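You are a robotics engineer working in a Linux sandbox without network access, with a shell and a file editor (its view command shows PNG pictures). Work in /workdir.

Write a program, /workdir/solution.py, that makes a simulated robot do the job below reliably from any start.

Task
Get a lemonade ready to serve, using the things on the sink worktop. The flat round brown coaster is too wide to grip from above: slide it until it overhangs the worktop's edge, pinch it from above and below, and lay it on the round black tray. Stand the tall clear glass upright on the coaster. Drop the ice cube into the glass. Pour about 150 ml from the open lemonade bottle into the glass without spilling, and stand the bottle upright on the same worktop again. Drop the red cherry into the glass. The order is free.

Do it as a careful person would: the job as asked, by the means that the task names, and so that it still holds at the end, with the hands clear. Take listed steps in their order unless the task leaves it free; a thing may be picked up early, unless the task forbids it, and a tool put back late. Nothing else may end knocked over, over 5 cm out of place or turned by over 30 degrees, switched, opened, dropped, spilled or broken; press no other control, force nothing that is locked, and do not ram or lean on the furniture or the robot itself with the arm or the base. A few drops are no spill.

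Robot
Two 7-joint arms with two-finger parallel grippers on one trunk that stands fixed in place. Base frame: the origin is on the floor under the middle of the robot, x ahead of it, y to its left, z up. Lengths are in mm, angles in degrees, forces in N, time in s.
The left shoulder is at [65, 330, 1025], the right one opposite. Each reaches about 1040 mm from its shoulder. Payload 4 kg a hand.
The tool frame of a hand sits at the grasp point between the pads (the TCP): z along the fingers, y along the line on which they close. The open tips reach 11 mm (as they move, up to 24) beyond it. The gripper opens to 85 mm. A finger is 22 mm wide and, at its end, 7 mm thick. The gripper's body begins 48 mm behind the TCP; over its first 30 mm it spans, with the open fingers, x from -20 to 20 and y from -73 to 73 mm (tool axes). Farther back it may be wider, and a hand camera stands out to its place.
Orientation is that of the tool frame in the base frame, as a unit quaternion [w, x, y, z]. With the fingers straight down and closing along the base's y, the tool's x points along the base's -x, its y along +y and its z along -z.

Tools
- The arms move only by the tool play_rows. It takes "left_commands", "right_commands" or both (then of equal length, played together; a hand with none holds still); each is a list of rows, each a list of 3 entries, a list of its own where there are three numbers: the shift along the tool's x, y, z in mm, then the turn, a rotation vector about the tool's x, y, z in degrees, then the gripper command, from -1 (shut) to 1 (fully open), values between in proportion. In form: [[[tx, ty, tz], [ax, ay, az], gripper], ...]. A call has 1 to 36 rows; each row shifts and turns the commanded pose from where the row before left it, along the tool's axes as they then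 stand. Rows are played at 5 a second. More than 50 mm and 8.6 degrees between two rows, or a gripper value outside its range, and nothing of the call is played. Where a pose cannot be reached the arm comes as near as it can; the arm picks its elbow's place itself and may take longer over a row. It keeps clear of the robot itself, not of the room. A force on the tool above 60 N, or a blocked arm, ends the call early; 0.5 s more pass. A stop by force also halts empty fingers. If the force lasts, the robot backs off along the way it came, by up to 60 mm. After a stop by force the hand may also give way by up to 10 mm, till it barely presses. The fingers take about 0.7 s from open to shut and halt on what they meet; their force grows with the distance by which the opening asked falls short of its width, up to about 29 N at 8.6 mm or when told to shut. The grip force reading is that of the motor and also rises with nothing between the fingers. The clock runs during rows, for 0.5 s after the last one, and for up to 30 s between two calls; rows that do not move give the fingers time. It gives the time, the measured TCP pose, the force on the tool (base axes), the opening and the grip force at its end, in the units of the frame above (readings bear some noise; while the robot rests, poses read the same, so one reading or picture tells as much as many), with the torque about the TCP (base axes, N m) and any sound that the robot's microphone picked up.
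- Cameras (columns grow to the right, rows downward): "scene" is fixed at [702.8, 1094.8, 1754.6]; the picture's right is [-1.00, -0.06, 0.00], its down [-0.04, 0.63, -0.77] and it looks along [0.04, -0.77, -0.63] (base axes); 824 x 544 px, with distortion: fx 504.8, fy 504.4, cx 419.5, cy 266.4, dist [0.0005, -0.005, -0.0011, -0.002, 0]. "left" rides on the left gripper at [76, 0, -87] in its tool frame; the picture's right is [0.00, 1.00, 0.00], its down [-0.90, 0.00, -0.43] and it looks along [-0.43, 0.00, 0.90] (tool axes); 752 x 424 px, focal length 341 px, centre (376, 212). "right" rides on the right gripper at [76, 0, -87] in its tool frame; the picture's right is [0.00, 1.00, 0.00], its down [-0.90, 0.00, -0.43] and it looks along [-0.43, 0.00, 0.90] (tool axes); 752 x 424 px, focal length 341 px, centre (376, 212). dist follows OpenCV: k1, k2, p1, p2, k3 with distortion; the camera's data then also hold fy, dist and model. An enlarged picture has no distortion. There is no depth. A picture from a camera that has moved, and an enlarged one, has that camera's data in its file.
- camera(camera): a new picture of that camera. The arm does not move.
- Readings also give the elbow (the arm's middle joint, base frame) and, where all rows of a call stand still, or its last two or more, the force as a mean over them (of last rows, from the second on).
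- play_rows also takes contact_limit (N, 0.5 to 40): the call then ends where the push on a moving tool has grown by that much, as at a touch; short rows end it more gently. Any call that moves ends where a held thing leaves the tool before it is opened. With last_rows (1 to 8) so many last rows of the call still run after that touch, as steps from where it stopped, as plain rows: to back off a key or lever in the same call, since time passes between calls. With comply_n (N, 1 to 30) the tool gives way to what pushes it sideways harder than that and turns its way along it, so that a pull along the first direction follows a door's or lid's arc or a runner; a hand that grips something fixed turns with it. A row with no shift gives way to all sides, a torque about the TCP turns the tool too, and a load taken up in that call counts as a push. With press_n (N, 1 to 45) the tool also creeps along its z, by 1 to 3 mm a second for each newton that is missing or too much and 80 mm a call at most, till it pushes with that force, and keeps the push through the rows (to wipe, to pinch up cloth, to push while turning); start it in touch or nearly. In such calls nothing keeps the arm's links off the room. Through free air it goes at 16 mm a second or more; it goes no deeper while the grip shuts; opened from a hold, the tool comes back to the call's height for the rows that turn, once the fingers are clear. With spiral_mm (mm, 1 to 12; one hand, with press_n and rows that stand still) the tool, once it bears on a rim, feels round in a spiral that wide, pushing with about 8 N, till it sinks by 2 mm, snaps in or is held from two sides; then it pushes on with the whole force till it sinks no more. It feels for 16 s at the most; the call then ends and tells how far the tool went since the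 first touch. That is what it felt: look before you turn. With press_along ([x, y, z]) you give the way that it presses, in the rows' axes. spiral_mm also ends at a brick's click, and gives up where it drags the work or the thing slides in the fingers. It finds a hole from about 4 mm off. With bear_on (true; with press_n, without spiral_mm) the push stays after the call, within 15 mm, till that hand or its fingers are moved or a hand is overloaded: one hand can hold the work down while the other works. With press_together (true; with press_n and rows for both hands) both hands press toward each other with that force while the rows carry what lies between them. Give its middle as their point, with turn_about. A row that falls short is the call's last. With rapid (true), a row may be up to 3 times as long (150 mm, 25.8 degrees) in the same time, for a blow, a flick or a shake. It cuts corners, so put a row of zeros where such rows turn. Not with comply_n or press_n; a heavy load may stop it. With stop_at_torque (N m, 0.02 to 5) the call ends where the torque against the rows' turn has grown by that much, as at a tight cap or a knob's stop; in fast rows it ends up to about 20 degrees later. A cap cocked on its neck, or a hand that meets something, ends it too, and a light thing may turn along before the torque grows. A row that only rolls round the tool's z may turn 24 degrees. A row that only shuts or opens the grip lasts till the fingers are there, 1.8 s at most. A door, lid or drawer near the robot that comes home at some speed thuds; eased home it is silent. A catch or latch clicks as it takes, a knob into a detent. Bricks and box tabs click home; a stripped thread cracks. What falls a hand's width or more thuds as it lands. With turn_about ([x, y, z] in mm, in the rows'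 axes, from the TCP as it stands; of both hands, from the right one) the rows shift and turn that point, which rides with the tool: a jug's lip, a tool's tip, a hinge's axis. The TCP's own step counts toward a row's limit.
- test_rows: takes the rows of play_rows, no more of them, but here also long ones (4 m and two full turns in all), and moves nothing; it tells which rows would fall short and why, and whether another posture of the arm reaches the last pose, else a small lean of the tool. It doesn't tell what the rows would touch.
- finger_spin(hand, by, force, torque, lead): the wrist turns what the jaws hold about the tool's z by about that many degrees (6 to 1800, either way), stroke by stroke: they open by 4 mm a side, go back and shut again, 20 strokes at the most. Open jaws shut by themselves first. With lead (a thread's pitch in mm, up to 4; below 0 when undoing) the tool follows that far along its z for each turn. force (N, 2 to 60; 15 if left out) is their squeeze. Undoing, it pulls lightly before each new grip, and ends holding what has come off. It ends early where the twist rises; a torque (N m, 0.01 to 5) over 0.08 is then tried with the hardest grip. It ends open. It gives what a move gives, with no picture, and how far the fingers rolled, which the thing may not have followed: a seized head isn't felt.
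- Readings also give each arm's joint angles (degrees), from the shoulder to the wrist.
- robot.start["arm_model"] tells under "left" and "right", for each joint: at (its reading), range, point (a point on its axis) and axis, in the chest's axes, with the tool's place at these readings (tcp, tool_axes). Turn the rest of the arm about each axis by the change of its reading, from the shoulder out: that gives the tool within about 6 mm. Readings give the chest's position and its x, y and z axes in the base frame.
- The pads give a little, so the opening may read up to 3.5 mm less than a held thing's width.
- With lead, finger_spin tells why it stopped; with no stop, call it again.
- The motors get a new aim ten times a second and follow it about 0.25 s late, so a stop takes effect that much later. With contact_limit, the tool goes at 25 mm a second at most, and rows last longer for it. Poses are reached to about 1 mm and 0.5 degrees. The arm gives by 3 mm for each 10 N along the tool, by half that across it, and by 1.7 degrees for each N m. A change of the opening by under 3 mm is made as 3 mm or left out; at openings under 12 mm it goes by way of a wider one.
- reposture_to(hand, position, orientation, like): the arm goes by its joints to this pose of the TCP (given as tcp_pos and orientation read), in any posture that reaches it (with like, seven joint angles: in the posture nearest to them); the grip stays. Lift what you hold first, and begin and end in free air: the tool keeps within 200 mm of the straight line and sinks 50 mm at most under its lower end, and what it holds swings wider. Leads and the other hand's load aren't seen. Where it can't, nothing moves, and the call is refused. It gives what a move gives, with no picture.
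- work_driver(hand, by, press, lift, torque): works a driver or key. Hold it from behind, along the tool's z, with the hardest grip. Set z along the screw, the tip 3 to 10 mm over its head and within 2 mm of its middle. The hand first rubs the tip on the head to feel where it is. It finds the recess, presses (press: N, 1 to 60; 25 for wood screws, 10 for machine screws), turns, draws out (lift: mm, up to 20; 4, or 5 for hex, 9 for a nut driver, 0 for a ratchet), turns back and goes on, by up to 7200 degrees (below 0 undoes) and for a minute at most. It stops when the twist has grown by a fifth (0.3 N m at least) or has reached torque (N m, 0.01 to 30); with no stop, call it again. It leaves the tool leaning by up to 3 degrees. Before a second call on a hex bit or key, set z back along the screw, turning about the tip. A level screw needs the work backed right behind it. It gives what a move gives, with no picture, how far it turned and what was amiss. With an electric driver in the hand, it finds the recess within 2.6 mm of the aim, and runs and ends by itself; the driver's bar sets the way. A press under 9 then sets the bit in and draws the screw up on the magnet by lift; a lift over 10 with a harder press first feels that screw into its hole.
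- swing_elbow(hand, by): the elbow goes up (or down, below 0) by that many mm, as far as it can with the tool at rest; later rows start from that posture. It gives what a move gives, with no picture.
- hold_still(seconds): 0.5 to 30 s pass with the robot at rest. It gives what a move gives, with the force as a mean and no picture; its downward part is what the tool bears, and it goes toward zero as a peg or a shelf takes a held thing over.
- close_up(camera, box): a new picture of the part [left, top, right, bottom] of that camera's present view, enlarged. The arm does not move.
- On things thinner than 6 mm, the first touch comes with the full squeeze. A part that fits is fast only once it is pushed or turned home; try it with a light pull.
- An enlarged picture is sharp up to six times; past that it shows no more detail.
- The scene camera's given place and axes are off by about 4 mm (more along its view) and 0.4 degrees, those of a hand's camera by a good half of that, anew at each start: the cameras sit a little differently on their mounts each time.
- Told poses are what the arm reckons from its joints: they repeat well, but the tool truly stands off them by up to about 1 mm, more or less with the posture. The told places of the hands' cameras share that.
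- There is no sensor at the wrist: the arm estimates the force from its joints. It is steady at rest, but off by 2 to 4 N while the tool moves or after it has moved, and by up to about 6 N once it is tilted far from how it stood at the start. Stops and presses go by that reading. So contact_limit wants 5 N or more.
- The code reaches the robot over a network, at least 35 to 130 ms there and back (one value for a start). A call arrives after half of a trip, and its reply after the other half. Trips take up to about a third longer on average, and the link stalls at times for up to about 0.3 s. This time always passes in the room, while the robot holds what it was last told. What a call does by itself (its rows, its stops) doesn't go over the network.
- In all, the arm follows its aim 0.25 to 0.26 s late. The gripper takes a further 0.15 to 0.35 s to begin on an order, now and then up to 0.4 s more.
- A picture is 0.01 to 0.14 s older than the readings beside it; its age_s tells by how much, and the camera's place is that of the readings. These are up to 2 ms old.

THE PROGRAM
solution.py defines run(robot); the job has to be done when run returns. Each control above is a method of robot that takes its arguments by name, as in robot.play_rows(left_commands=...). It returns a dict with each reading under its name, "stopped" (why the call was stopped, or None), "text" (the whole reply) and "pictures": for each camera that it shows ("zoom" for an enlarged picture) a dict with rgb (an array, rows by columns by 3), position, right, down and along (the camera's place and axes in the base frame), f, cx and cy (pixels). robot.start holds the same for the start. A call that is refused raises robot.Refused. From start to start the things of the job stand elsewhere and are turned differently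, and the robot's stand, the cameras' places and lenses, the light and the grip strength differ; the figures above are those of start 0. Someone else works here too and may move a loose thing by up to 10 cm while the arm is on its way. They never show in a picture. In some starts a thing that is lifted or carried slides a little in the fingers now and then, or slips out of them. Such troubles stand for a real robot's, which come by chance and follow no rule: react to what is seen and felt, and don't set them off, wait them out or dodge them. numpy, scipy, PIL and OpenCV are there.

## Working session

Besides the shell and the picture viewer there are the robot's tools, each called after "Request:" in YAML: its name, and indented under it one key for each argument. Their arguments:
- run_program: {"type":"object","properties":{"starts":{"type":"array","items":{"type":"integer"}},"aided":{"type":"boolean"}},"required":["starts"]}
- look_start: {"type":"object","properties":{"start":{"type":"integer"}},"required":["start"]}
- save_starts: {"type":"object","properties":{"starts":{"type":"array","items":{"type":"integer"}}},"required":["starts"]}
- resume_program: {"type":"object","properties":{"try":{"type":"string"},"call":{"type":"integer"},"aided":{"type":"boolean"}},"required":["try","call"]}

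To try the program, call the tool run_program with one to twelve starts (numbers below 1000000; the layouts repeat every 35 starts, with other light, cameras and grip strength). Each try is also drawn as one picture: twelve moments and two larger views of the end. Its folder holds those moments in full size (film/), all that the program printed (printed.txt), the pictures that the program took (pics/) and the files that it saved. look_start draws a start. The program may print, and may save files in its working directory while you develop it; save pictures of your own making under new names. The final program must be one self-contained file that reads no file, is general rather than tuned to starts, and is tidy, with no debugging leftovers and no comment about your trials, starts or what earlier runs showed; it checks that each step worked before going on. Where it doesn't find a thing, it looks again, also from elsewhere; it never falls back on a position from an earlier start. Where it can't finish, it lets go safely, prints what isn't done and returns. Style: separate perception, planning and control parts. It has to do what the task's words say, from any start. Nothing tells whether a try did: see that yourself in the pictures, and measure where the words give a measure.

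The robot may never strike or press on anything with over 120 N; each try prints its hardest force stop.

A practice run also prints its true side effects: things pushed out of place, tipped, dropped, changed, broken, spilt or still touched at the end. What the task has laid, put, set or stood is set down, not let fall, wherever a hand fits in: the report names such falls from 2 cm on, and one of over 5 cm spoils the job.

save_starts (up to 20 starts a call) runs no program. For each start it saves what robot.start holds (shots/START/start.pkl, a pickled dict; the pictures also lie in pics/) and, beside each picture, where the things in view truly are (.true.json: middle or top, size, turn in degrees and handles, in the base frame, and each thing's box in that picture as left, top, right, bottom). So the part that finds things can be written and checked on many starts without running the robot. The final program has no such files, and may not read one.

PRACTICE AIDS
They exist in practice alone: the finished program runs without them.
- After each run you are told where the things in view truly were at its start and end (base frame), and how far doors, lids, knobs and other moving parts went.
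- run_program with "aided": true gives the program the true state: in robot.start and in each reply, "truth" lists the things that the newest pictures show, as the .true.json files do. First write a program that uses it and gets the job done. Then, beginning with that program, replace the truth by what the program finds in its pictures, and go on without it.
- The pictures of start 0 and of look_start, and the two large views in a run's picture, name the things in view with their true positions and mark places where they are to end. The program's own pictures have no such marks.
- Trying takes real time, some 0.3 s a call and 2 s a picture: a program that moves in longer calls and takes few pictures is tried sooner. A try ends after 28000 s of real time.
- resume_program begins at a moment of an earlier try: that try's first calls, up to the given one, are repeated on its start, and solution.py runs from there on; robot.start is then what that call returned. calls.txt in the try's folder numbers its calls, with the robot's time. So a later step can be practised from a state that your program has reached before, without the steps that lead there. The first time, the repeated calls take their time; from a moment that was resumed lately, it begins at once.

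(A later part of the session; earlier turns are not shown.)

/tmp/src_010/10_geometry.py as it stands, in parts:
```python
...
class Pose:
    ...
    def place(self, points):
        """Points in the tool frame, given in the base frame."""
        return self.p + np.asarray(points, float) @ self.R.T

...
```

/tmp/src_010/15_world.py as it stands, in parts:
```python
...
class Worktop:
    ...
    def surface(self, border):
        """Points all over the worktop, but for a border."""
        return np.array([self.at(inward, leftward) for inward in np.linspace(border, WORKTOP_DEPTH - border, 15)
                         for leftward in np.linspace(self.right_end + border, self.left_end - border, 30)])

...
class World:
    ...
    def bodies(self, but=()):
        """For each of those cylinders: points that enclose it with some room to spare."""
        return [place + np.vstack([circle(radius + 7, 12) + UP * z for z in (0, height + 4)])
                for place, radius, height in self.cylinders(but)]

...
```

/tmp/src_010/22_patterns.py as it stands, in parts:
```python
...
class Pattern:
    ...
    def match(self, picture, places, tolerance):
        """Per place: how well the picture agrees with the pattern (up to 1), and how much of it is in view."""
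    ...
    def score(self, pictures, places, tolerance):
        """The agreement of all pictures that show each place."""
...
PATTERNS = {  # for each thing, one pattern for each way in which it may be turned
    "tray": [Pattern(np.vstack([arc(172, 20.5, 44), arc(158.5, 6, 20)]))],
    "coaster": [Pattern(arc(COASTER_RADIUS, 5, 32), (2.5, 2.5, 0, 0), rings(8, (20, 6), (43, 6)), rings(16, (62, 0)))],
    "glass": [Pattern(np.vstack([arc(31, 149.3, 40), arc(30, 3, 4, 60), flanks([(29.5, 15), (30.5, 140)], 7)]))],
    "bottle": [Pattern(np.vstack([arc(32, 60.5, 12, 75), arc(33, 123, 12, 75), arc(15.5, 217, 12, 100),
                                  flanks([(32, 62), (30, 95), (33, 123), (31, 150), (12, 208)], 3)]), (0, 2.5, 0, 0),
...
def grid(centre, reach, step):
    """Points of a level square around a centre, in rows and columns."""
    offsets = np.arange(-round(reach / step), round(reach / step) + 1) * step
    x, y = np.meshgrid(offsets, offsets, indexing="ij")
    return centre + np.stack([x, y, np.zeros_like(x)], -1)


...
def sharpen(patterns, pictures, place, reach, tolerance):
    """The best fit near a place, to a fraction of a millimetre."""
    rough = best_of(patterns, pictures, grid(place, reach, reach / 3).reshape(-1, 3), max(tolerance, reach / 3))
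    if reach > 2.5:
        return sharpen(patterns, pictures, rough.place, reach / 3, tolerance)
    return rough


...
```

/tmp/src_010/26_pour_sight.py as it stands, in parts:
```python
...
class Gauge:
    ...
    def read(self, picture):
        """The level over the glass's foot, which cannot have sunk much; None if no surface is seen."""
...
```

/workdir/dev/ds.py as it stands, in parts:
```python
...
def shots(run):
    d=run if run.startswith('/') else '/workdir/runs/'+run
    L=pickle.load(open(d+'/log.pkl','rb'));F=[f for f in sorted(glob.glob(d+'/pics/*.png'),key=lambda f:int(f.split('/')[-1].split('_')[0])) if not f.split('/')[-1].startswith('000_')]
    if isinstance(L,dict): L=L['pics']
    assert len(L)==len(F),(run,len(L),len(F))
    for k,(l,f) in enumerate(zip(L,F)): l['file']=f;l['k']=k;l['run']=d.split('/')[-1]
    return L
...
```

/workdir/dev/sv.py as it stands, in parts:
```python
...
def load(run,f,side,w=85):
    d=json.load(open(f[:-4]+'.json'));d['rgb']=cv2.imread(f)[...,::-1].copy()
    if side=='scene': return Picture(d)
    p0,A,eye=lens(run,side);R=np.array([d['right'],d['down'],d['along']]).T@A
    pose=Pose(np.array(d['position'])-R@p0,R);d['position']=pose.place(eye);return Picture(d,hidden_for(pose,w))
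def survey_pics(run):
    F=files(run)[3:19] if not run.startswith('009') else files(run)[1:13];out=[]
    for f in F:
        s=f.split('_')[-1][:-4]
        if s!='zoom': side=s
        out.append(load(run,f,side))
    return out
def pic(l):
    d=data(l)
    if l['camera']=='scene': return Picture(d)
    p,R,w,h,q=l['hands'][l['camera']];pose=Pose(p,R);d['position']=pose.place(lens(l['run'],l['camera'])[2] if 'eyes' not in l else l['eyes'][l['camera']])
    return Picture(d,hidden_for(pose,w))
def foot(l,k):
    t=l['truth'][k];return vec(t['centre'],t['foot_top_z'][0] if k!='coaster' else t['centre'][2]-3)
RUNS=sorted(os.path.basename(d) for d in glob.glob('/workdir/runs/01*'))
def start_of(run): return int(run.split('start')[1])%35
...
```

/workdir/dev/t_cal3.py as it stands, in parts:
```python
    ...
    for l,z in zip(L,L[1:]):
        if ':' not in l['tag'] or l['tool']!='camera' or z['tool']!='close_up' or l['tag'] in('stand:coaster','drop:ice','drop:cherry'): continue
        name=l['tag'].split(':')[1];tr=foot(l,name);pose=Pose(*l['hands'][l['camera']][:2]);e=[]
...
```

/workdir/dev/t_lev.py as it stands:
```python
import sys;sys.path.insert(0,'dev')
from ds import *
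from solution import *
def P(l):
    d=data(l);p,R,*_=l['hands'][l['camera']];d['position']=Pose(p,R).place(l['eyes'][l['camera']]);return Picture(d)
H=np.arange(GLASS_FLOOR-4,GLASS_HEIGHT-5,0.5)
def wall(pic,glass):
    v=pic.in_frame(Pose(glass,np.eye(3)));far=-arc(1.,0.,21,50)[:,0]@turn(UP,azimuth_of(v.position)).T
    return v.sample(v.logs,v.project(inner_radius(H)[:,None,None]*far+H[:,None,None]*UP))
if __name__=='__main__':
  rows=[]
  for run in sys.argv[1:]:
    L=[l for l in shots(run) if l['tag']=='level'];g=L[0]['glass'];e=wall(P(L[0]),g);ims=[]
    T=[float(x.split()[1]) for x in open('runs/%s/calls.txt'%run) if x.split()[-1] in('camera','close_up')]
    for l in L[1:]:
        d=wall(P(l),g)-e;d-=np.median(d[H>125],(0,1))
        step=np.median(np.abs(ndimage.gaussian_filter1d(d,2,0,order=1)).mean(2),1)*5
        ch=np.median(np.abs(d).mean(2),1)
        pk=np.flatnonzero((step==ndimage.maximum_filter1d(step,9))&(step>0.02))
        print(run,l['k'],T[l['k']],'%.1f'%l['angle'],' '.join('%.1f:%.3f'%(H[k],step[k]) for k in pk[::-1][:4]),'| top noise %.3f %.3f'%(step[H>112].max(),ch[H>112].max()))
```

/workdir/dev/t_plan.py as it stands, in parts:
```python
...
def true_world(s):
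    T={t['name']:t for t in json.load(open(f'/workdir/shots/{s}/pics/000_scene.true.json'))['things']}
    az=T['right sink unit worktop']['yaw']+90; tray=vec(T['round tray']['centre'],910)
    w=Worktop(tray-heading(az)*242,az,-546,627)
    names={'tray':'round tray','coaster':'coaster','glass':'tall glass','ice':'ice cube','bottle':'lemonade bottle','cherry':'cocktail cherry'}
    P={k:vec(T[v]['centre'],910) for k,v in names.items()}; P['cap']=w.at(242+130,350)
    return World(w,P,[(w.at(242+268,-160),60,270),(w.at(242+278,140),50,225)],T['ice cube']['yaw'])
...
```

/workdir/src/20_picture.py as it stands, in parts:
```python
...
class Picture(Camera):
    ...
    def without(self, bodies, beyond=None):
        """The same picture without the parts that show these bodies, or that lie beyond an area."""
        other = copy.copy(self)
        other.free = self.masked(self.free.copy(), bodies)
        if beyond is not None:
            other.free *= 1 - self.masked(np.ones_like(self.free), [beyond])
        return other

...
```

```bash
cd /workdir; cat dev/ds.py; cat dev/t_plan.py | head -30; head -c 1500 runs/011_start47/printed.txt; python3 - <<'E'
import pickle,numpy as np
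L=pickle.load(open('/workdir/runs/011_start47/log.pkl','rb'))
print(L[1]['hands'],L[1]['eyes'],L[-1]['truth'].keys(), L[-1]['truth']['tray'])
S=pickle.load(open('/workdir/shots/12/start.pkl','rb'));print(S['left_tcp_pos'],S['right_tcp_pos'])
E
grep -i tray -A8 shots/12/pics/*scene.true.json | head -20
```

```text
"""Dataset of the pictures taken in aided runs."""
import sys,glob,pickle,json,cv2,numpy as np; sys.path.insert(0,'/workdir'); sys.path.insert(0,'/workdir/dev')
def shots(run):
    d=run if run.startswith('/') else '/workdir/runs/'+run
    L=pickle.load(open(d+'/log.pkl','rb'));F=[f for f in sorted(glob.glob(d+'/pics/*.png'),key=lambda f:int(f.split('/')[-1].split('_')[0])) if not f.split('/')[-1].startswith('000_')]
    if isinstance(L,dict): L=L['pics']
    assert len(L)==len(F),(run,len(L),len(F))
    for k,(l,f) in enumerate(zip(L,F)): l['file']=f;l['k']=k;l['run']=d.split('/')[-1]
    return L
def data(l):
    d=json.load(open(l['file'][:-4]+'.json'));d['rgb']=cv2.imread(l['file'])[...,::-1].copy();return d
def sheet(ims,cols,scale=1,out='/workdir/dev/v.png'):
    ims=[cv2.resize(i,None,fx=scale,fy=scale,interpolation=cv2.INTER_AREA) for i in ims]
    h=max(i.shape[0] for i in ims);w=max(i.shape[1] for i in ims)
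    ims=[np.pad(i,((0,h-i.shape[0]+2),(0,w-i.shape[1]+2),(0,0))) for i in ims];ims+=[np.zeros_like(ims[0])]*(-len(ims)%cols)
    cv2.imwrite(out,np.vstack([np.hstack(ims[i:i+cols]) for i in range(0,len(ims),cols)]))
def label(im,t): 
    im=np.ascontiguousarray(im);cv2.putText(im,t,(4,20),0,.7,(0,0,0),4);cv2.putText(im,t,(4,20),0,.7,(0,255,255),1);return im
if __name__=='__main__':
    L=shots(sys.argv[1]);ks=[int(k) for k in sys.argv[4:]]
    sheet([label(cv2.imread(L[k]['file']),'%d %s'%(k,L[k]['tag'])) for k in ks],int(sys.argv[2]),float(sys.argv[3]))
import sys,time,pickle,json; sys.path.insert(0,'/workdir')
from solution import *
def true_world(s):
    T={t['name']:t for t in json.load(open(f'/workdir/shots/{s}/pics/000_scene.true.json'))['things']}
    az=T['right sink unit worktop']['yaw']+90; tray=vec(T['round tray']['centre'],910)
    w=Worktop(tray-heading(az)*242,az,-546,627)
    names={'tray':'round tray','coaster':'coaster','glass':'tall glass','ice':'ice cube','bottle':'lemonade bottle','cherry':'cocktail cherry'}
    P={k:vec(T[v]['centre'],910) for k,v in names.items()}; P['cap']=w.at(242+130,350)
    return World(w,P,[(w.at(242+268,-160),60,270),(w.at(242+278,140),50,225)],T['ice cube']['yaw'])
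def arms_of(s):
    d=pickle.load(open(f'/workdir/shots/{s}/start.pkl','rb'))
    return {k:Arm(d['arm_model'][k],d['chest position'],d['chest axes']) for k in SIDES}
def desc(plans,k=0):
    if not plans: return 'NONE'
    p=plans[0];R=p.legs[k].poses[-1].R;R2=p.poses[-1].R
    return '%s%.1f(%d,%d>%d)'%(p.side[0],p.cost,azimuth_of(R[:,2]+1e-3*R[:,0]),np.degrees(np.arcsin(-R[2,2])),azimuth_of(R2[:,2]))
if __name__=='__main__':
  for s in map(int,sys.argv[1:]) if sys.argv[1:] else range(35):
    W=true_world(s);arms=arms_of(s);by={k:station(k,arms[k]).postures for k in SIDES}
    t=time.time();pl=Planner(arms,W,by);out=[]
    a=pl.push();out.append('push '+desc(a))
    if not a:
        r=pl.make_room(Planner.push);out.append('room '+desc(r))
    else:
        spot=a[0].legs[1].poses[-1].place(a[0].hold.foot);out.append('pinch '+desc(pl.supposing('coaster',spot).pinch()))
    pl=pl.supposing('coaster',W.places['tray']+UP*4)
    out.append('glass '+desc(pl.shift('glass',W.places['tray']+UP*10)))
    pl=pl.supposing('glass',W.places['tray']+UP*10)
    out.append('ice '+desc(pl.drop('ice')));out.append('ch '+desc(pl.drop('cherry')))
    p=pl.pour();out.append('pour '+desc(p))
    3r  2.0        pic 0 camera scene survey
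    6r  2.0        pic 1 camera right survey
    7r  0.9        pic 2 camera left survey
glance Worktop(origin=array([475.96695822, -37.70115937, 910.        ]), azimuth=np.float64(0.3258832344707825), right_end=-559.0, left_end=669.0) [3, 14, 0]
   28r 14.1   13.9 r repo  0 [289, -658, 1270] F [2, 0, 0] w 85.2 0.0 q [-39, 0, 16, 69, 0, 91, 0]  
   31r  2.5   15.4 l play  4 [499, 335, 1220] F [0, 1, 0] w 85.2 0.1 q [21, 22, 40, 51, -15, 112, -168]  
   37r  5.7   20.2 l play 19 [417, 160, 1242] F [4, 3, 2] w 85.2 0.1 q [71, 5, 9, 88, 52, 95, -97]  
   39r  1.0        pic 3 camera left survey
   40r  1.3        pic 4 close_up left survey
   43r  2.4   22.3 l play  3 [453, 162, 1249] F [4, 1, 1] w 85.2 0.0 q [72, -1, 7, 106, 70, 80, -102]  
   45r  1.4        pic 5 camera left survey
   47r  1.6        pic 6 close_up left survey
   53r  4.9   26.2 l play  7 [451, 462, 1248] F [5, 1, 1] w 85.2 0.1 q [93, -77, 22, 111, 72, 80, -26]  
   55r  1.2        pic 7 camera left survey
   56r  1.0        pic 8 close_up left survey
   59r  2.7   29.1 l play  3 [415, 464, 1241] F [4, 2, 3] w 85.2 0.0 q [97, -72, 22, 94, 56, 97, -8]  
   60r  0.9        pic 9 camera left survey
   61r  0.9        pic 10 close_up left survey
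   63r  1.2   30.8 l play  1 [415, 464, 1270] F [4, -1, 2] w 85.2 0.1 q [97, -69, 22, 88, 55, 98, -6]  
   73r  9.5   38.3 l repo  0 [290, 658, 1269] F [3, -2, 0] w 85.2 0.1 q [-48, 0, 7, 69, 0, 91, 0]  
   78r  4.3   41.2 r pl{'right': (array([ 259.8, -271.7, 1270.8]), array([[-0.999998, -0.002   ,  0.      ],
       [-0.002   ,  0.999998,  0.      ],
       [-0.      ,  0.      , -1.      ]]), 85.0, None, array([ 62.8, -13.5,  29.9,  74.1,   7.5, 117.4, 150.1])), 'left': (array([ 499.1,  335.5, 1129.4]), array([[-0.999998, -0.002   ,  0.      ],
       [-0.002   ,  0.999998,  0.      ],
       [-0.      ,  0.      , -1.      ]]), 85.0, None, array([  25.3,   19.1,   39.9,   71.6,  -12.1,   93.5, -167.9]))} {'right': array([ 74.  ,   0.  , -87.95]), 'left': array([ 78.45,   0.7 , -88.15])} dict_keys(['coaster', 'tray', 'glass', 'ice', 'bottle', 'top', 'cherry', 'cap']) {'name': 'round tray', 'centre': [720.0, -50.0, 922.0], 'size': [350.0, 350.0, 24.0], 'yaw': 180.0, 'tilt': 0, 'foot_top_z': [910.0, 934.0]}
[373.5, 335.7, 1128.7] [288.5, -241.4, 1270.6]
{"time_s": 0.0, "things": [{"name": "coaster", "centre": [530.0, -494.0, 913.0], "size": [100.0, 100.0, 6.0], "yaw": 156.0, "tilt": 0, "foot_top_z": [910.0, 916.0], "box": [303, 410, 363, 455]}, {"name": "round tray", "centre": [720.0, -50.0, 922.0], "size": [350.0, 350.0, 24.0], "yaw": 180.0, "tilt": 0, "foot_top_z": [910.0, 934.0], "box": [403, 247, 568, 347]}, {"name": "tall glass", "centre": [810.0, -497.0, 985.0], "size": [64.0, 62.0, 150.0], "yaw": 59.0, "tilt": 0, "foot_top_z": [910.0, 1060.0], "box": [478, 379, 523, 476]}, {"name": "ice cube", "centre": [600.0, 199.0, 922.0], "size": [26.0, 26.0, 24.0], "yaw": 101.0, "tilt": 0, "foot_top_z": [910.0, 934.0], "box": [447, 226, 457, 238]}, {"name": "lemonade bottle",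 "centre": [709.0, 437.0, 1026.0], "size": [66.0, 66.0, 233.0], "yaw": 177.0, "tilt": 0, "foot_top_z": [910.0, 1143.0], "box": [497, 112, 525, 201]}, {"name": "right sink unit worktop", "top": [788.0, -10.0, 910.0], "size": [1173.0, 596.0], "yaw": -90.0}, {"name": "cocktail cherry", "centre": [560.0, -230.0, 919.0], "size": [21.0, 20.0, 19.0], "yaw": 180.0, "tilt": 0, "foot_top_z": [910.0, 929.0], "box": [385, 331, 396, 342]}]}
```

```bash
cd /workdir; export OMP_NUM_THREADS=1 OPENBLAS_NUM_THREADS=1; python3 - <<'E'
s=open('dev/sv.py').read()
s=s.replace("def survey_pics(run):\n","def survey_pics(run):\n    if run>'011': return [pic(l) for l in shots(run)[3:19]]\n")
s=s.replace("RUNS=sorted(os.path.basename(d) for d in glob.glob('/workdir/runs/01*'))","RUNS=sorted(os.path.basename(d) for d in glob.glob('/workdir/runs/011*'))")
open('dev/sv.py','w').write(s)
E
cat > dev/par.sh <<'E'
#!/bin/bash
# par.sh script args... : splits the args over two processes
export OMP_NUM_THREADS=1 OPENBLAS_NUM_THREADS=1
S=$1; shift; n=$(( ($#+1)/2 ))
python3 $S "${@:1:$n}" > /tmp/a.txt 2>&1 & python3 $S "${@:$((n+1))}" > /tmp/b.txt 2>&1; wait; cat /tmp/a.txt /tmp/b.txt
E
chmod +x dev/par.sh; dev/par.sh dev/sv.py $(ls runs | grep ^011)
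```

```text
011_start35 2+27s tray [ 0. -1.  0.] ends -551.0 659.0 clutter [[512, 137], [480, -169]]
     bottle true 0.62 false;     coaster true 0.74 false 0.44[539, 132];     cherry true 0.78 false;     glass true 0.69 false 0.31[214, 536];     ice true 0.35 false 0.35[43, 651] 0.33[108, 649];
011_start38 2+26s tray [ 3. -2.  0.] ends -547.0 661.0 clutter [[512, 142], [480, -166]]
     bottle true 0.58 false;     coaster true 0.56 false 0.42[549, 136];     cherry true 0.72 false;     glass true 0.58 false 0.31[289, 437];     ice true 0.47 false 0.37[76, -455];
011_start39 2+22s tray [-3. -1.  0.] ends -549.0 661.0 clutter [[517, 143], [484, -164]]
     bottle true 0.58 false;     coaster true 0.83 false 0.43[535, 130];     cherry true 0.76 false;     glass true 0.39 false 0.33[271, 469];     ice true 0.57 false 0.30[132, 653];
011_start43 2+26s tray [1. 5. 0.] ends -553.0 657.0 clutter [[519, 139], [491, -173]]
     bottle true 0.58 false;     coaster true 0.56 false 0.41[541, 140];     cherry true 0.77 false;     glass true 0.40 false 0.36[103, 381];     ice true None false 0.34[46, 644] 0.33[123, 641];
011_start47 2+24s tray [1. 3. 0.] ends -551.0 657.0 clutter [[511, 141], [481, -171]]
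     bottle true 0.67 false;     coaster true 0.62 false 0.44[540, 137];     cherry true 0.79 false;     glass true 0.69 false 0.36[216, 487];     ice true 0.41 false;
011_start48 2+25s tray [ 2. -1.  0.] ends -553.0 661.0 clutter [[514, 138], [488, -169]]
     bottle true 0.65 false;     coaster true 0.77 false 0.44[538, 136];     cherry true 0.79 false;     glass true 0.45 false 0.31[192, 402];     ice true 0.43 false 0.32[125, 651];
011_start50 2+27s tray [ 0. -0.  0.] ends -547.0 659.0 clutter [[510, 143], [472, -165]]
     bottle true 0.52 false;     coaster true 0.62 false 0.41[537, 145];     cherry true 0.72 false;     glass true 0.63 false 0.34[42, 371];     ice true 0.34 false;
011_start52 2+24s tray [1. 0. 0.] ends -551.0 661.0 clutter [[512, 134], [483, -168]]
     bottle true 0.57 false;     coaster true 0.74 false 0.40[547, 135];     cherry true 0.74 false;     glass true 0.75 false;     ice true 0.54 false 0.64[375, 349] 0.31[111, 650];
011_start55 2+24s tray [ 1. -3.  0.] ends -547.0 661.0 clutter [[512, 141], [481, -166]]
     bottle true 0.59 false;     coaster true 0.65 false 0.46[545, 138];     cherry true 0.71 false;     glass true 0.51 false 0.34[211, 457];     ice true 0.44 false;
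011_start61 2+25s tray [-3. -1.  0.] ends -549.0 661.0 clutter [[505, 136], [476, -163]]
     bottle true 0.62 false;     coaster true 0.75 false 0.37[535, 133];     cherry true 0.79 false;     glass true 0.61 false;     ice true 0.34 false 0.63[372, 352];
011_start65 2+24s tray [3. 2. 0.] ends -551.0 661.0 clutter [[516, 140], [488, -166]]
     bottle true 0.55 false;     coaster true 0.69 false 0.37[542, 136];     cherry true 0.74 false;     glass true 0.78 false;     ice true 0.51 false 0.35[-7, -261] 0.35[-7, -353];
011_start67 2+25s tray [1. 2. 0.] ends -551.0 659.0 clutter [[505, 136], [480, -172]]
     bottle true 0.63 false;     coaster true 0.72 false 0.46[541, 137];     cherry true 0.77 false;     glass true 0.76 false;     ice true 0.56 false 0.36[523, -126];
```

```bash
cd /workdir; cat dev/t_sv1.py; export OMP_NUM_THREADS=1 OPENBLAS_NUM_THREADS=1; python3 dev/t_sv1.py 011_start39:glass 011_start43:glass,ice 011_start61:ice,cap 2>&1 | tail -30
```

```text
import sys;sys.path.insert(0,'dev')
from sv import *
ims=[]
for a in sys.argv[1:]:
    run,names=a.split(':');P=survey_pics(run);T=true_world(start_of(run))
    print(run,'eyes',[np.round(lens(run,s)[2]-EYE,1).tolist() for s in SIDES])
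    for n in names.split(','):
        o=[]
        for k,p in enumerate(P):
            if p.shows(T.places[n]+UP*5)>0.5:
                s=sharpen(PATTERNS[n],[p],T.places[n],18,1.5);o.append('%d:%.2f%s'%(k,s.score,np.round(s.place-T.places[n]).astype(int)[:2].tolist()))
                if k%2 and len(ims)<24:
                    px=p.project(T.places[n]+body_points(n));c=(px.min(0)+px.max(0))/2;r=int(np.ptp(px,axis=0).max()*.7+10)
                    im=cv2.getRectSubPix(np.ascontiguousarray(p.rgb[...,::-1]),(2*r,2*r),tuple(map(float,c)));ims.append(label(cv2.resize(im,(220,220)),'%s %d'%(run[9:],k)))
        print('  ',n,*o)
sheet(ims,8,1)
011_start39 eyes [[-3.3, -0.4, 0.8], [-3.3, 1.0, -1.5]]
   glass 4:0.33[-1, -22] 8:0.12[-4, 9] 9:0.01[-5, 10] 10:0.40[1, -1] 11:0.16[-3, 4] 12:0.41[0, 0] 13:0.17[-7, 3] 14:0.02[-26, 26]
011_start43 eyes [[2.0, -0.2, -4.0], [-4.0, -1.8, -0.2]]
   glass 4:0.33[-7, 21] 8:0.15[-19, 7] 9:0.03[0, 2] 10:0.45[5, 1] 11:0.21[1, 3] 12:0.48[10, 6] 13:0.33[6, 4] 14:0.18[-5, 1] 15:0.04[-26, -6]
   ice 0:0.39[20, 9] 1:0.42[9, 6] 2:0.38[21, 8] 3:0.48[9, 5] 4:0.39[21, 25] 5:0.33[4, 2] 6:0.42[20, 23] 7:0.45[26, 21] 12:0.15[-11, -3]
011_start61 eyes [[-3.3, -0.2, 1.0], [-0.2, -2.0, 1.5]]
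   ice 0:0.24[4, 4] 1:0.36[-1, 1] 2:0.23[1, -4] 6:0.47[-2, -6] 7:0.48[-1, -5] 14:0.51[-10, -1]
   cap 0:0.27[20, -10] 1:0.25[20, -11] 2:0.26[22, -11] 3:0.16[16, -8] 4:0.61[1, -1] 5:0.75[-1, 0] 6:0.57[-1, 1] 7:0.73[-1, 1] 12:0.55[-13, -3]
```

View /workdir/dev/v.png

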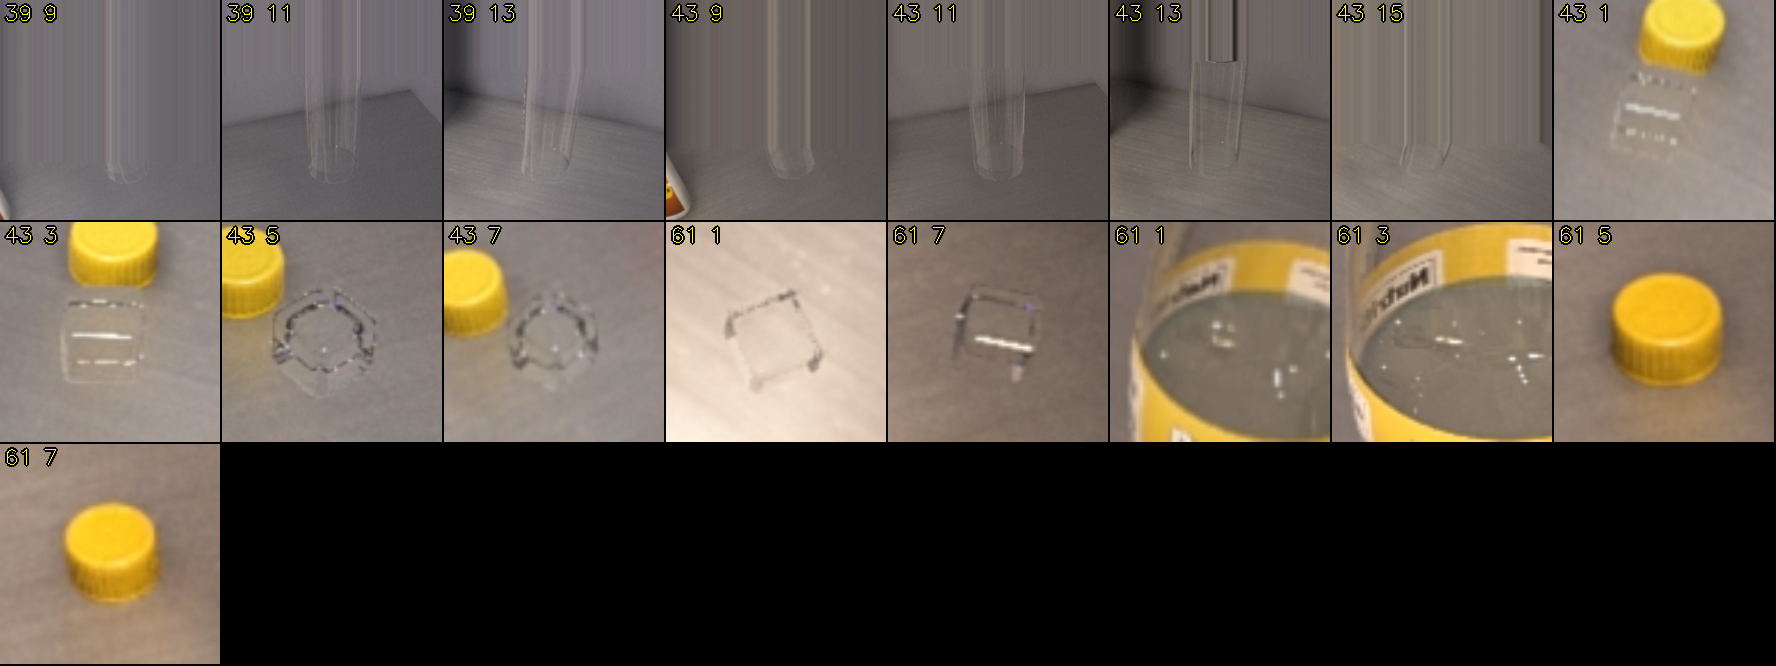

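```bash
cd /workdir; export OMP_NUM_THREADS=1 OPENBLAS_NUM_THREADS=1; cat > /tmp/t.py <<'E'
import sys;sys.path.insert(0,'/workdir/dev')
from sv import *
for run in sys.argv[1:]:
    P=survey_pics(run);T=true_world(start_of(run));W=T
    known=W.bodies(but=("tray","ice"));Q=[p.without(known,W.worktop.surface(8)) for p in P]
    pl=W.places['ice'];k=int(round(W.ice_yaw%90/7.5))%12
    s=sharpen(PATTERNS['ice'],Q,pl,9,1.5);print(run,'masked',round(s.score,2),np.round(s.place-pl),s.variant,k,end=' ')
    g=grid(pl,6,6).reshape(-1,3);print('coarse %.2f'%max(p.score(Q,g,4.2).max() for p in PATTERNS['ice'][::4]))
    pat=PATTERNS['ice'][s.variant];o=[]
    for i,p in enumerate(Q):
        a,b=pat.match(p,s.place[None],1.5);e=replace(pat,tint=None).match(p,s.place[None],1.5)[0]
        if b[0]>.2: o.append('%d:%.2f/%.2f(%.1f)'%(i,a[0],e[0],b[0]))
    print('   ',*o)
E
dev/par.sh /tmp/t.py 011_start{35,43,47,48,50,55,61,65}
```

```text
011_start35 masked 0.35 [-1.  0.  0.] 3 3 coarse 0.30
    0:0.58/0.43(1.0) 1:0.62/0.43(1.0) 2:0.62/0.46(1.0) 4:0.00/0.13(0.5) 6:0.23/0.16(1.0) 7:0.19/0.15(1.0) 14:0.00/-0.06(1.0)
011_start43 masked 0.34 [-7.  1.  0.] 5 3 coarse 0.30
    0:0.35/0.16(0.9) 1:0.35/0.13(0.9) 2:0.37/0.15(0.9) 3:0.46/0.21(0.9) 4:0.30/0.10(1.0) 5:0.37/0.15(1.0) 6:0.23/0.08(1.0) 7:0.35/0.13(1.0) 12:0.37/0.15(1.0)
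011_start47 masked 0.41 [2. 1. 0.] 1 1 coarse 0.34
    0:0.48/0.26(1.0) 1:0.48/0.24(1.0) 2:0.45/0.22(1.0) 4:0.47/0.24(0.3) 5:0.50/0.25(0.3) 6:0.38/0.14(1.0) 7:0.48/0.23(1.0) 12:0.32/0.11(1.0) 14:0.33/0.11(1.0) 15:0.00/0.18(0.3)
011_start48 masked 0.43 [-1.  2.  0.] 6 5 coarse 0.34
    0:0.48/0.27(1.0) 1:0.55/0.34(1.0) 2:0.61/0.39(1.0) 4:0.47/0.25(1.0) 5:0.35/0.16(0.4) 6:0.41/0.20(1.0) 7:0.45/0.23(1.0) 12:0.21/0.07(0.7) 14:0.29/0.10(1.0)
011_start50 masked 0.34 [ 4. -0.  0.] 2 2 coarse 0.26
    0:0.31/0.21(1.0) 1:0.48/0.32(1.0) 2:0.47/0.31(1.0) 14:0.18/0.03(1.0)
011_start55 masked 0.44 [ 3. -3.  0.] 10 10 coarse 0.38
    0:0.24/0.09(1.0) 1:0.48/0.27(1.0) 2:0.37/0.20(1.0) 6:0.52/0.27(1.0) 7:0.54/0.29(1.0) 14:0.60/0.38(1.0)
011_start61 masked 0.35 [-2. -3.  0.] 2 2 coarse 0.35
    0:0.22/0.09(1.0) 1:0.37/0.17(1.0) 2:0.22/0.10(1.0) 6:0.51/0.28(1.0) 7:0.53/0.29(1.0) 14:0.28/0.08(1.0)
011_start65 masked 0.51 [1. 1. 0.] 0 0 coarse 0.50
    0:0.36/0.24(1.0) 1:0.71/0.58(1.0) 2:0.52/0.39(1.0) 6:0.49/0.28(1.0) 7:0.50/0.29(1.0) 14:0.59/0.38(1.0)
```

```bash
cd /workdir; for r in runs/00[3-9]* runs/010*; do grep -H "truth:" $r/printed.txt | sed 's/runs.//; s/.printed.txt//; s/\.0//g; s/  */ /g' | awk '{print}' | grep -v "coaster" | head -8; done | cut -c1-120 | head -50; cat dev/t_lev2.py | head -40
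```

```text
009_start1: truth: ice [726, 47, 1092] -> [724, 48, 948] tilt 90
009_start1: truth: ice [724, 48, 948] -> [725, 45, 947] tilt 90
009_start1: truth: cherry [663, 10, 1108] -> [670, -62, 919] tilt 97
009_start17: truth: ice [723, -51, 1093] -> [723, -49, 965] tilt 2
009_start17: truth: ice [723, -49, 965] -> [715, -56, 946] tilt 0
009_start17: truth: ice [715, -56, 946] -> [717, -58, 946] tilt 0
009_start17: truth: cherry [721, -47, 1094] -> [736, -53, 964] tilt 67
009_start17: truth: bottle [775, 249, 1027] -> [774, 252, 1026] tilt 0
009_start4: truth: glass [445, -911, 985] -> [444, -913, 985] tilt 1
009_start4: truth: ice [547, -473, 1095] -> [544, -477, 947] tilt 90
009_start4: truth: cherry [476, -453, 1110] -> [490, -469, 919] tilt 95
009_start6: truth: ice [722, 352, 1092] -> [724, 349, 949] tilt 82
009_start6: truth: ice [724, 349, 949] -> [719, 342, 947] tilt 90
009_start6: truth: cherry [723, 350, 1093] -> [719, 365, 945] tilt 71
009_start6: truth: cherry [719, 365, 945] -> [724, 363, 942] tilt 99
010_start10: truth: tray [720, 0, 922] -> [707, -11, 922] tilt 0
010_start10: truth: ice [731, 302, 922] -> [686, 343, 922] tilt 0
010_start10: truth: ice [707, -8, 1094] -> [715, -10, 946] tilt 0
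010_start10: truth: ice [715, -10, 946] -> [719, -12, 946] tilt 0
010_start10: truth: cherry [706, -10, 1094] -> [694, -5, 945] tilt 172
010_start10: truth: ice [719, -12, 946] -> [715, -15, 952] tilt 2
010_start10: truth: ice [714, -15, 954] -> [714, -16, 959] tilt 5
010_start10: truth: ice [714, -16, 959] -> [711, -17, 963] tilt 2
010_start15: truth: tray [720, 0, 922] -> [726, 123, 922] tilt 0
010_start15: truth: tray [727, 123, 922] -> [774, 207, 922] tilt 0
010_start15: truth: cap [850, 350, 918] -> [864, 369, 918] tilt 0
010_start15: truth: tray [774, 207, 922] -> [834, 273, 922] tilt 0
010_start15: truth: cap [864, 369, 918] -> [915, 439, 918] tilt 0
010_start15: truth: tray [834, 273, 922] -> [896, 332, 922] tilt 0
010_start15: truth: cap [915, 439, 918] -> [972, 500, 918] tilt 0
010_start2: truth: cherry [818, 54, 1094] -> [826, 69, 949] tilt 82
010_start2: truth: cherry [826, 69, 949] -> [829, 68, 943] tilt 100
import sys;sys.path.insert(0,'dev')
from t_lev import *
def wall(pic,glass,sp):
    v=pic.in_frame(Pose(glass,np.eye(3)));far=-arc(1.,0.,31,sp)[:,0]@turn(UP,azimuth_of(v.position)).T
    return v.sample(v.logs,v.project(inner_radius(H)[:,None,None]*far+H[:,None,None]*UP))
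for run in sys.argv[1:]:
  L=[l for l in shots(run) if l['tag']=='level'];g=L[0]['glass'];PP=[P(l) for l in L]
  for sp,q,th in ((50,25,.03),(65,25,.03),(65,15,.025),(75,25,.03),(65,25,.02)):
    refs=[wall(PP[0],g,sp)];out=[]
    for p in PP[1:]:
        w=wall(p,g,sp);D=w-np.array(refs);D-=np.median(D[:,H>105],(1,2),keepdims=True)
        ch=np.percentile(np.abs(D).mean(3).min(0),q,1)
        gain=np.cumsum(np.clip(ch/th-1,-1,1));k=gain.argmax()
        if gain[k]<8: refs.append(w)
        else: out.append('%.1f'%H[k])
    print(run,sp,q,th,*out)
```

```bash
cd /workdir; export OMP_NUM_THREADS=1 OPENBLAS_NUM_THREADS=1; cat > /tmp/t.py <<'E'
import sys;sys.path.insert(0,'/workdir/dev')
from sv import *
for run in sys.argv[1:]:
    try: L=shots(run)
    except Exception as e: continue
    o=[]
    for l in L:
        if l['tag'].endswith(':coaster') and l['tool']=='close_up' and 'coaster' in l['truth']:
            P=[pic(L[l['k']-1]),pic(l)];f=foot(l,'coaster');pat=PATTERNS['coaster'][0]
            s=sharpen([pat],P,f,6,1.5);e=sharpen([replace(pat,tint=None)],P,f,6,1.5)
            o.append('%d%s %.2f/%.2f%s'%(l['k'],l['tag'][:3],s.score,e.score,np.round(e.place-f).astype(int)[:2].tolist()))
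    print(run,*o,sep=' | ')
E
dev/par.sh /tmp/t.py 008_start0 009_start{1,4,6,17} 010_start{2,10,12,15,27}; python3 -c "
import cv2,numpy as np
print(cv2.remap(np.ones((9,9,5),np.float32),np.ones((2,2,2),np.float32),None,cv2.INTER_LINEAR).shape, cv2.pyrDown(np.ones((9,9,5),np.float32)).shape)"
```

```text
009_start1 | 14app 0.78/0.78[-1, 0] | 16app 0.74/0.74[-1, -1] | 18dra 0.77/0.78[-2, -1] | 20app 0.72/0.76[-1, -1] | 24lay 0.78/0.86[-2, -1] | 30sta 0.30/0.27[7, -1]
009_start4 | 14app 0.76/0.74[0, 1] | 16app 0.74/0.73[1, 1] | 18dra 0.73/0.73[-1, 1] | 20app 0.59/0.57[-1, 0] | 24lay 0.68/0.85[0, 2] | 30sta 0.09/0.25[-2, 2]
009_start6 | 14app 0.74/0.70[1, 1] | 16app 0.73/0.71[1, 1] | 18app 0.74/0.70[1, 1] | 20app 0.73/0.70[0, 1] | 22app 0.73/0.70[0, 1] | 24app 0.73/0.72[0, 1] | 26app 0.74/0.70[0, 1] | 28app 0.72/0.70[0, 1] | 30dra 0.77/0.77[0, 0] | 32app 0.59/0.54[0, 1] | 36lay 0.73/0.74[1, 2] | 42sta 0.33/0.30[-2, 7]
009_start17 | 20app 0.77/0.75[0, -1] | 22app 0.76/0.76[-1, -1] | 24dra 0.76/0.75[0, -1] | 26app 0.67/0.72[0, 1] | 30lay 0.68/0.81[2, 1] | 36sta 0.28/0.23[3, 1]
010_start2 | 20app 0.72/0.68[-3, 0] | 22app 0.66/0.63[-1, -1] | 24dra 0.68/0.67[-1, -1] | 26app 0.69/0.78[-1, -1] | 30lay 0.63/0.89[-1, -1] | 36sta 0.38/0.32[-5, -1] | 38rel 0.59/0.81[-1, -2] | 40sta 0.39/0.30[-4, -6]
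010_start10 | 26app 0.72/0.66[-1, 1] | 28app 0.72/0.71[-1, 1] | 30dra 0.72/0.68[0, 1] | 32app 0.51/0.57[1, 1] | 36lay 0.39/0.86[0, 1] | 38rel 0.56/0.83[1, -1] | 44sta 0.37/0.31[1, -2] | 46rel 0.70/0.83[0, 1] | 48sta 0.39/0.34[0, -1]
010_start12 | 30app 0.76/0.77[-1, 1] | 32app 0.75/0.75[-1, 1] | 34dra 0.75/0.76[-1, 1] | 36app 0.54/0.63[-1, 0] | 40lay 0.50/0.84[-1, -1] | 46sta 0.39/0.34[2, -7] | 48rel 0.63/0.80[-1, -1] | 50sta 0.36/0.35[1, -7] | 52rel 0.59/0.81[1, -1] | 54sta 0.40/0.35[2, -8]
010_start15 | 20app 0.74/0.69[1, 3] | 22app 0.72/0.71[0, 3] | 24dra 0.38/0.35[1, 3] | 26rel 0.00/0.00[-8, -8] | 28rel 0.51/0.78[5, 1] | 30rel 0.33/0.40[4, 4] | 48app 0.71/0.65[1, 2] | 50app 0.68/0.64[2, 3] | 52dra 0.74/0.79[1, 2] | 54app 0.52/0.69[2, 1] | 58lay 0.37/0.82[1, 3] | 60rel 0.63/0.84[0, 1] | 66sta 0.14/0.54[1, 2] | 68rel 0.63/0.81[-1, 1] | 70sta 0.24/0.54[1, 4] | 72rel 0.67/0.83[-1, 1] | 74sta 0.23/0.57[3, 5] | 76rel 0.52/0.78[-1, 1] | 78rel 0.69/0.80[1, 1] | 80sta 0.29/0.51[2, 6] | 82rel 0.72/0.79[0, 2]
010_start27 | 20app 0.75/0.74[-1, -1] | 22app 0.75/0.77[-1, -1] | 24app 0.69/0.68[-1, 0] | 26app 0.71/0.66[-1, -1] | 28app 0.72/0.70[0, 0] | 30dra 0.73/0.77[-1, 0] | 32app 0.51/0.43[0, 1] | 40lay 0.71/0.78[0, 1] | 46sta 0.33/0.40[0, -7] | 48rel 0.50/0.82[-2, 0] | 50sta 0.30/0.38[0, -6] | 52rel 0.37/0.82[-3, 1] | 54sta 0.37/0.39[0, -7] | 56rel 0.38/0.82[-3, 1] | 58sta 0.36/0.40[0, -7] | 60rel 0.38/0.83[-3, 1] | 62rel 0.48/0.85[-3, 2] | 64sta 0.32/0.39[-5, 3] | 66rel 0.37/0.83[-3, -1] | 68rel 0.50/0.85[-3, 2] | 70sta 0.30/0.39[-5, 3] | 72rel 0.40/0.83[-3, 0] | 74sta 0.34/0.38[-5, 2] | 76rel 0.48/0.83[-4, 0] | 78sta 0.35/0.40[0, -6] | 80rel 0.38/0.84[-3, 1]
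(2, 2, 5) (5, 5, 5)
```

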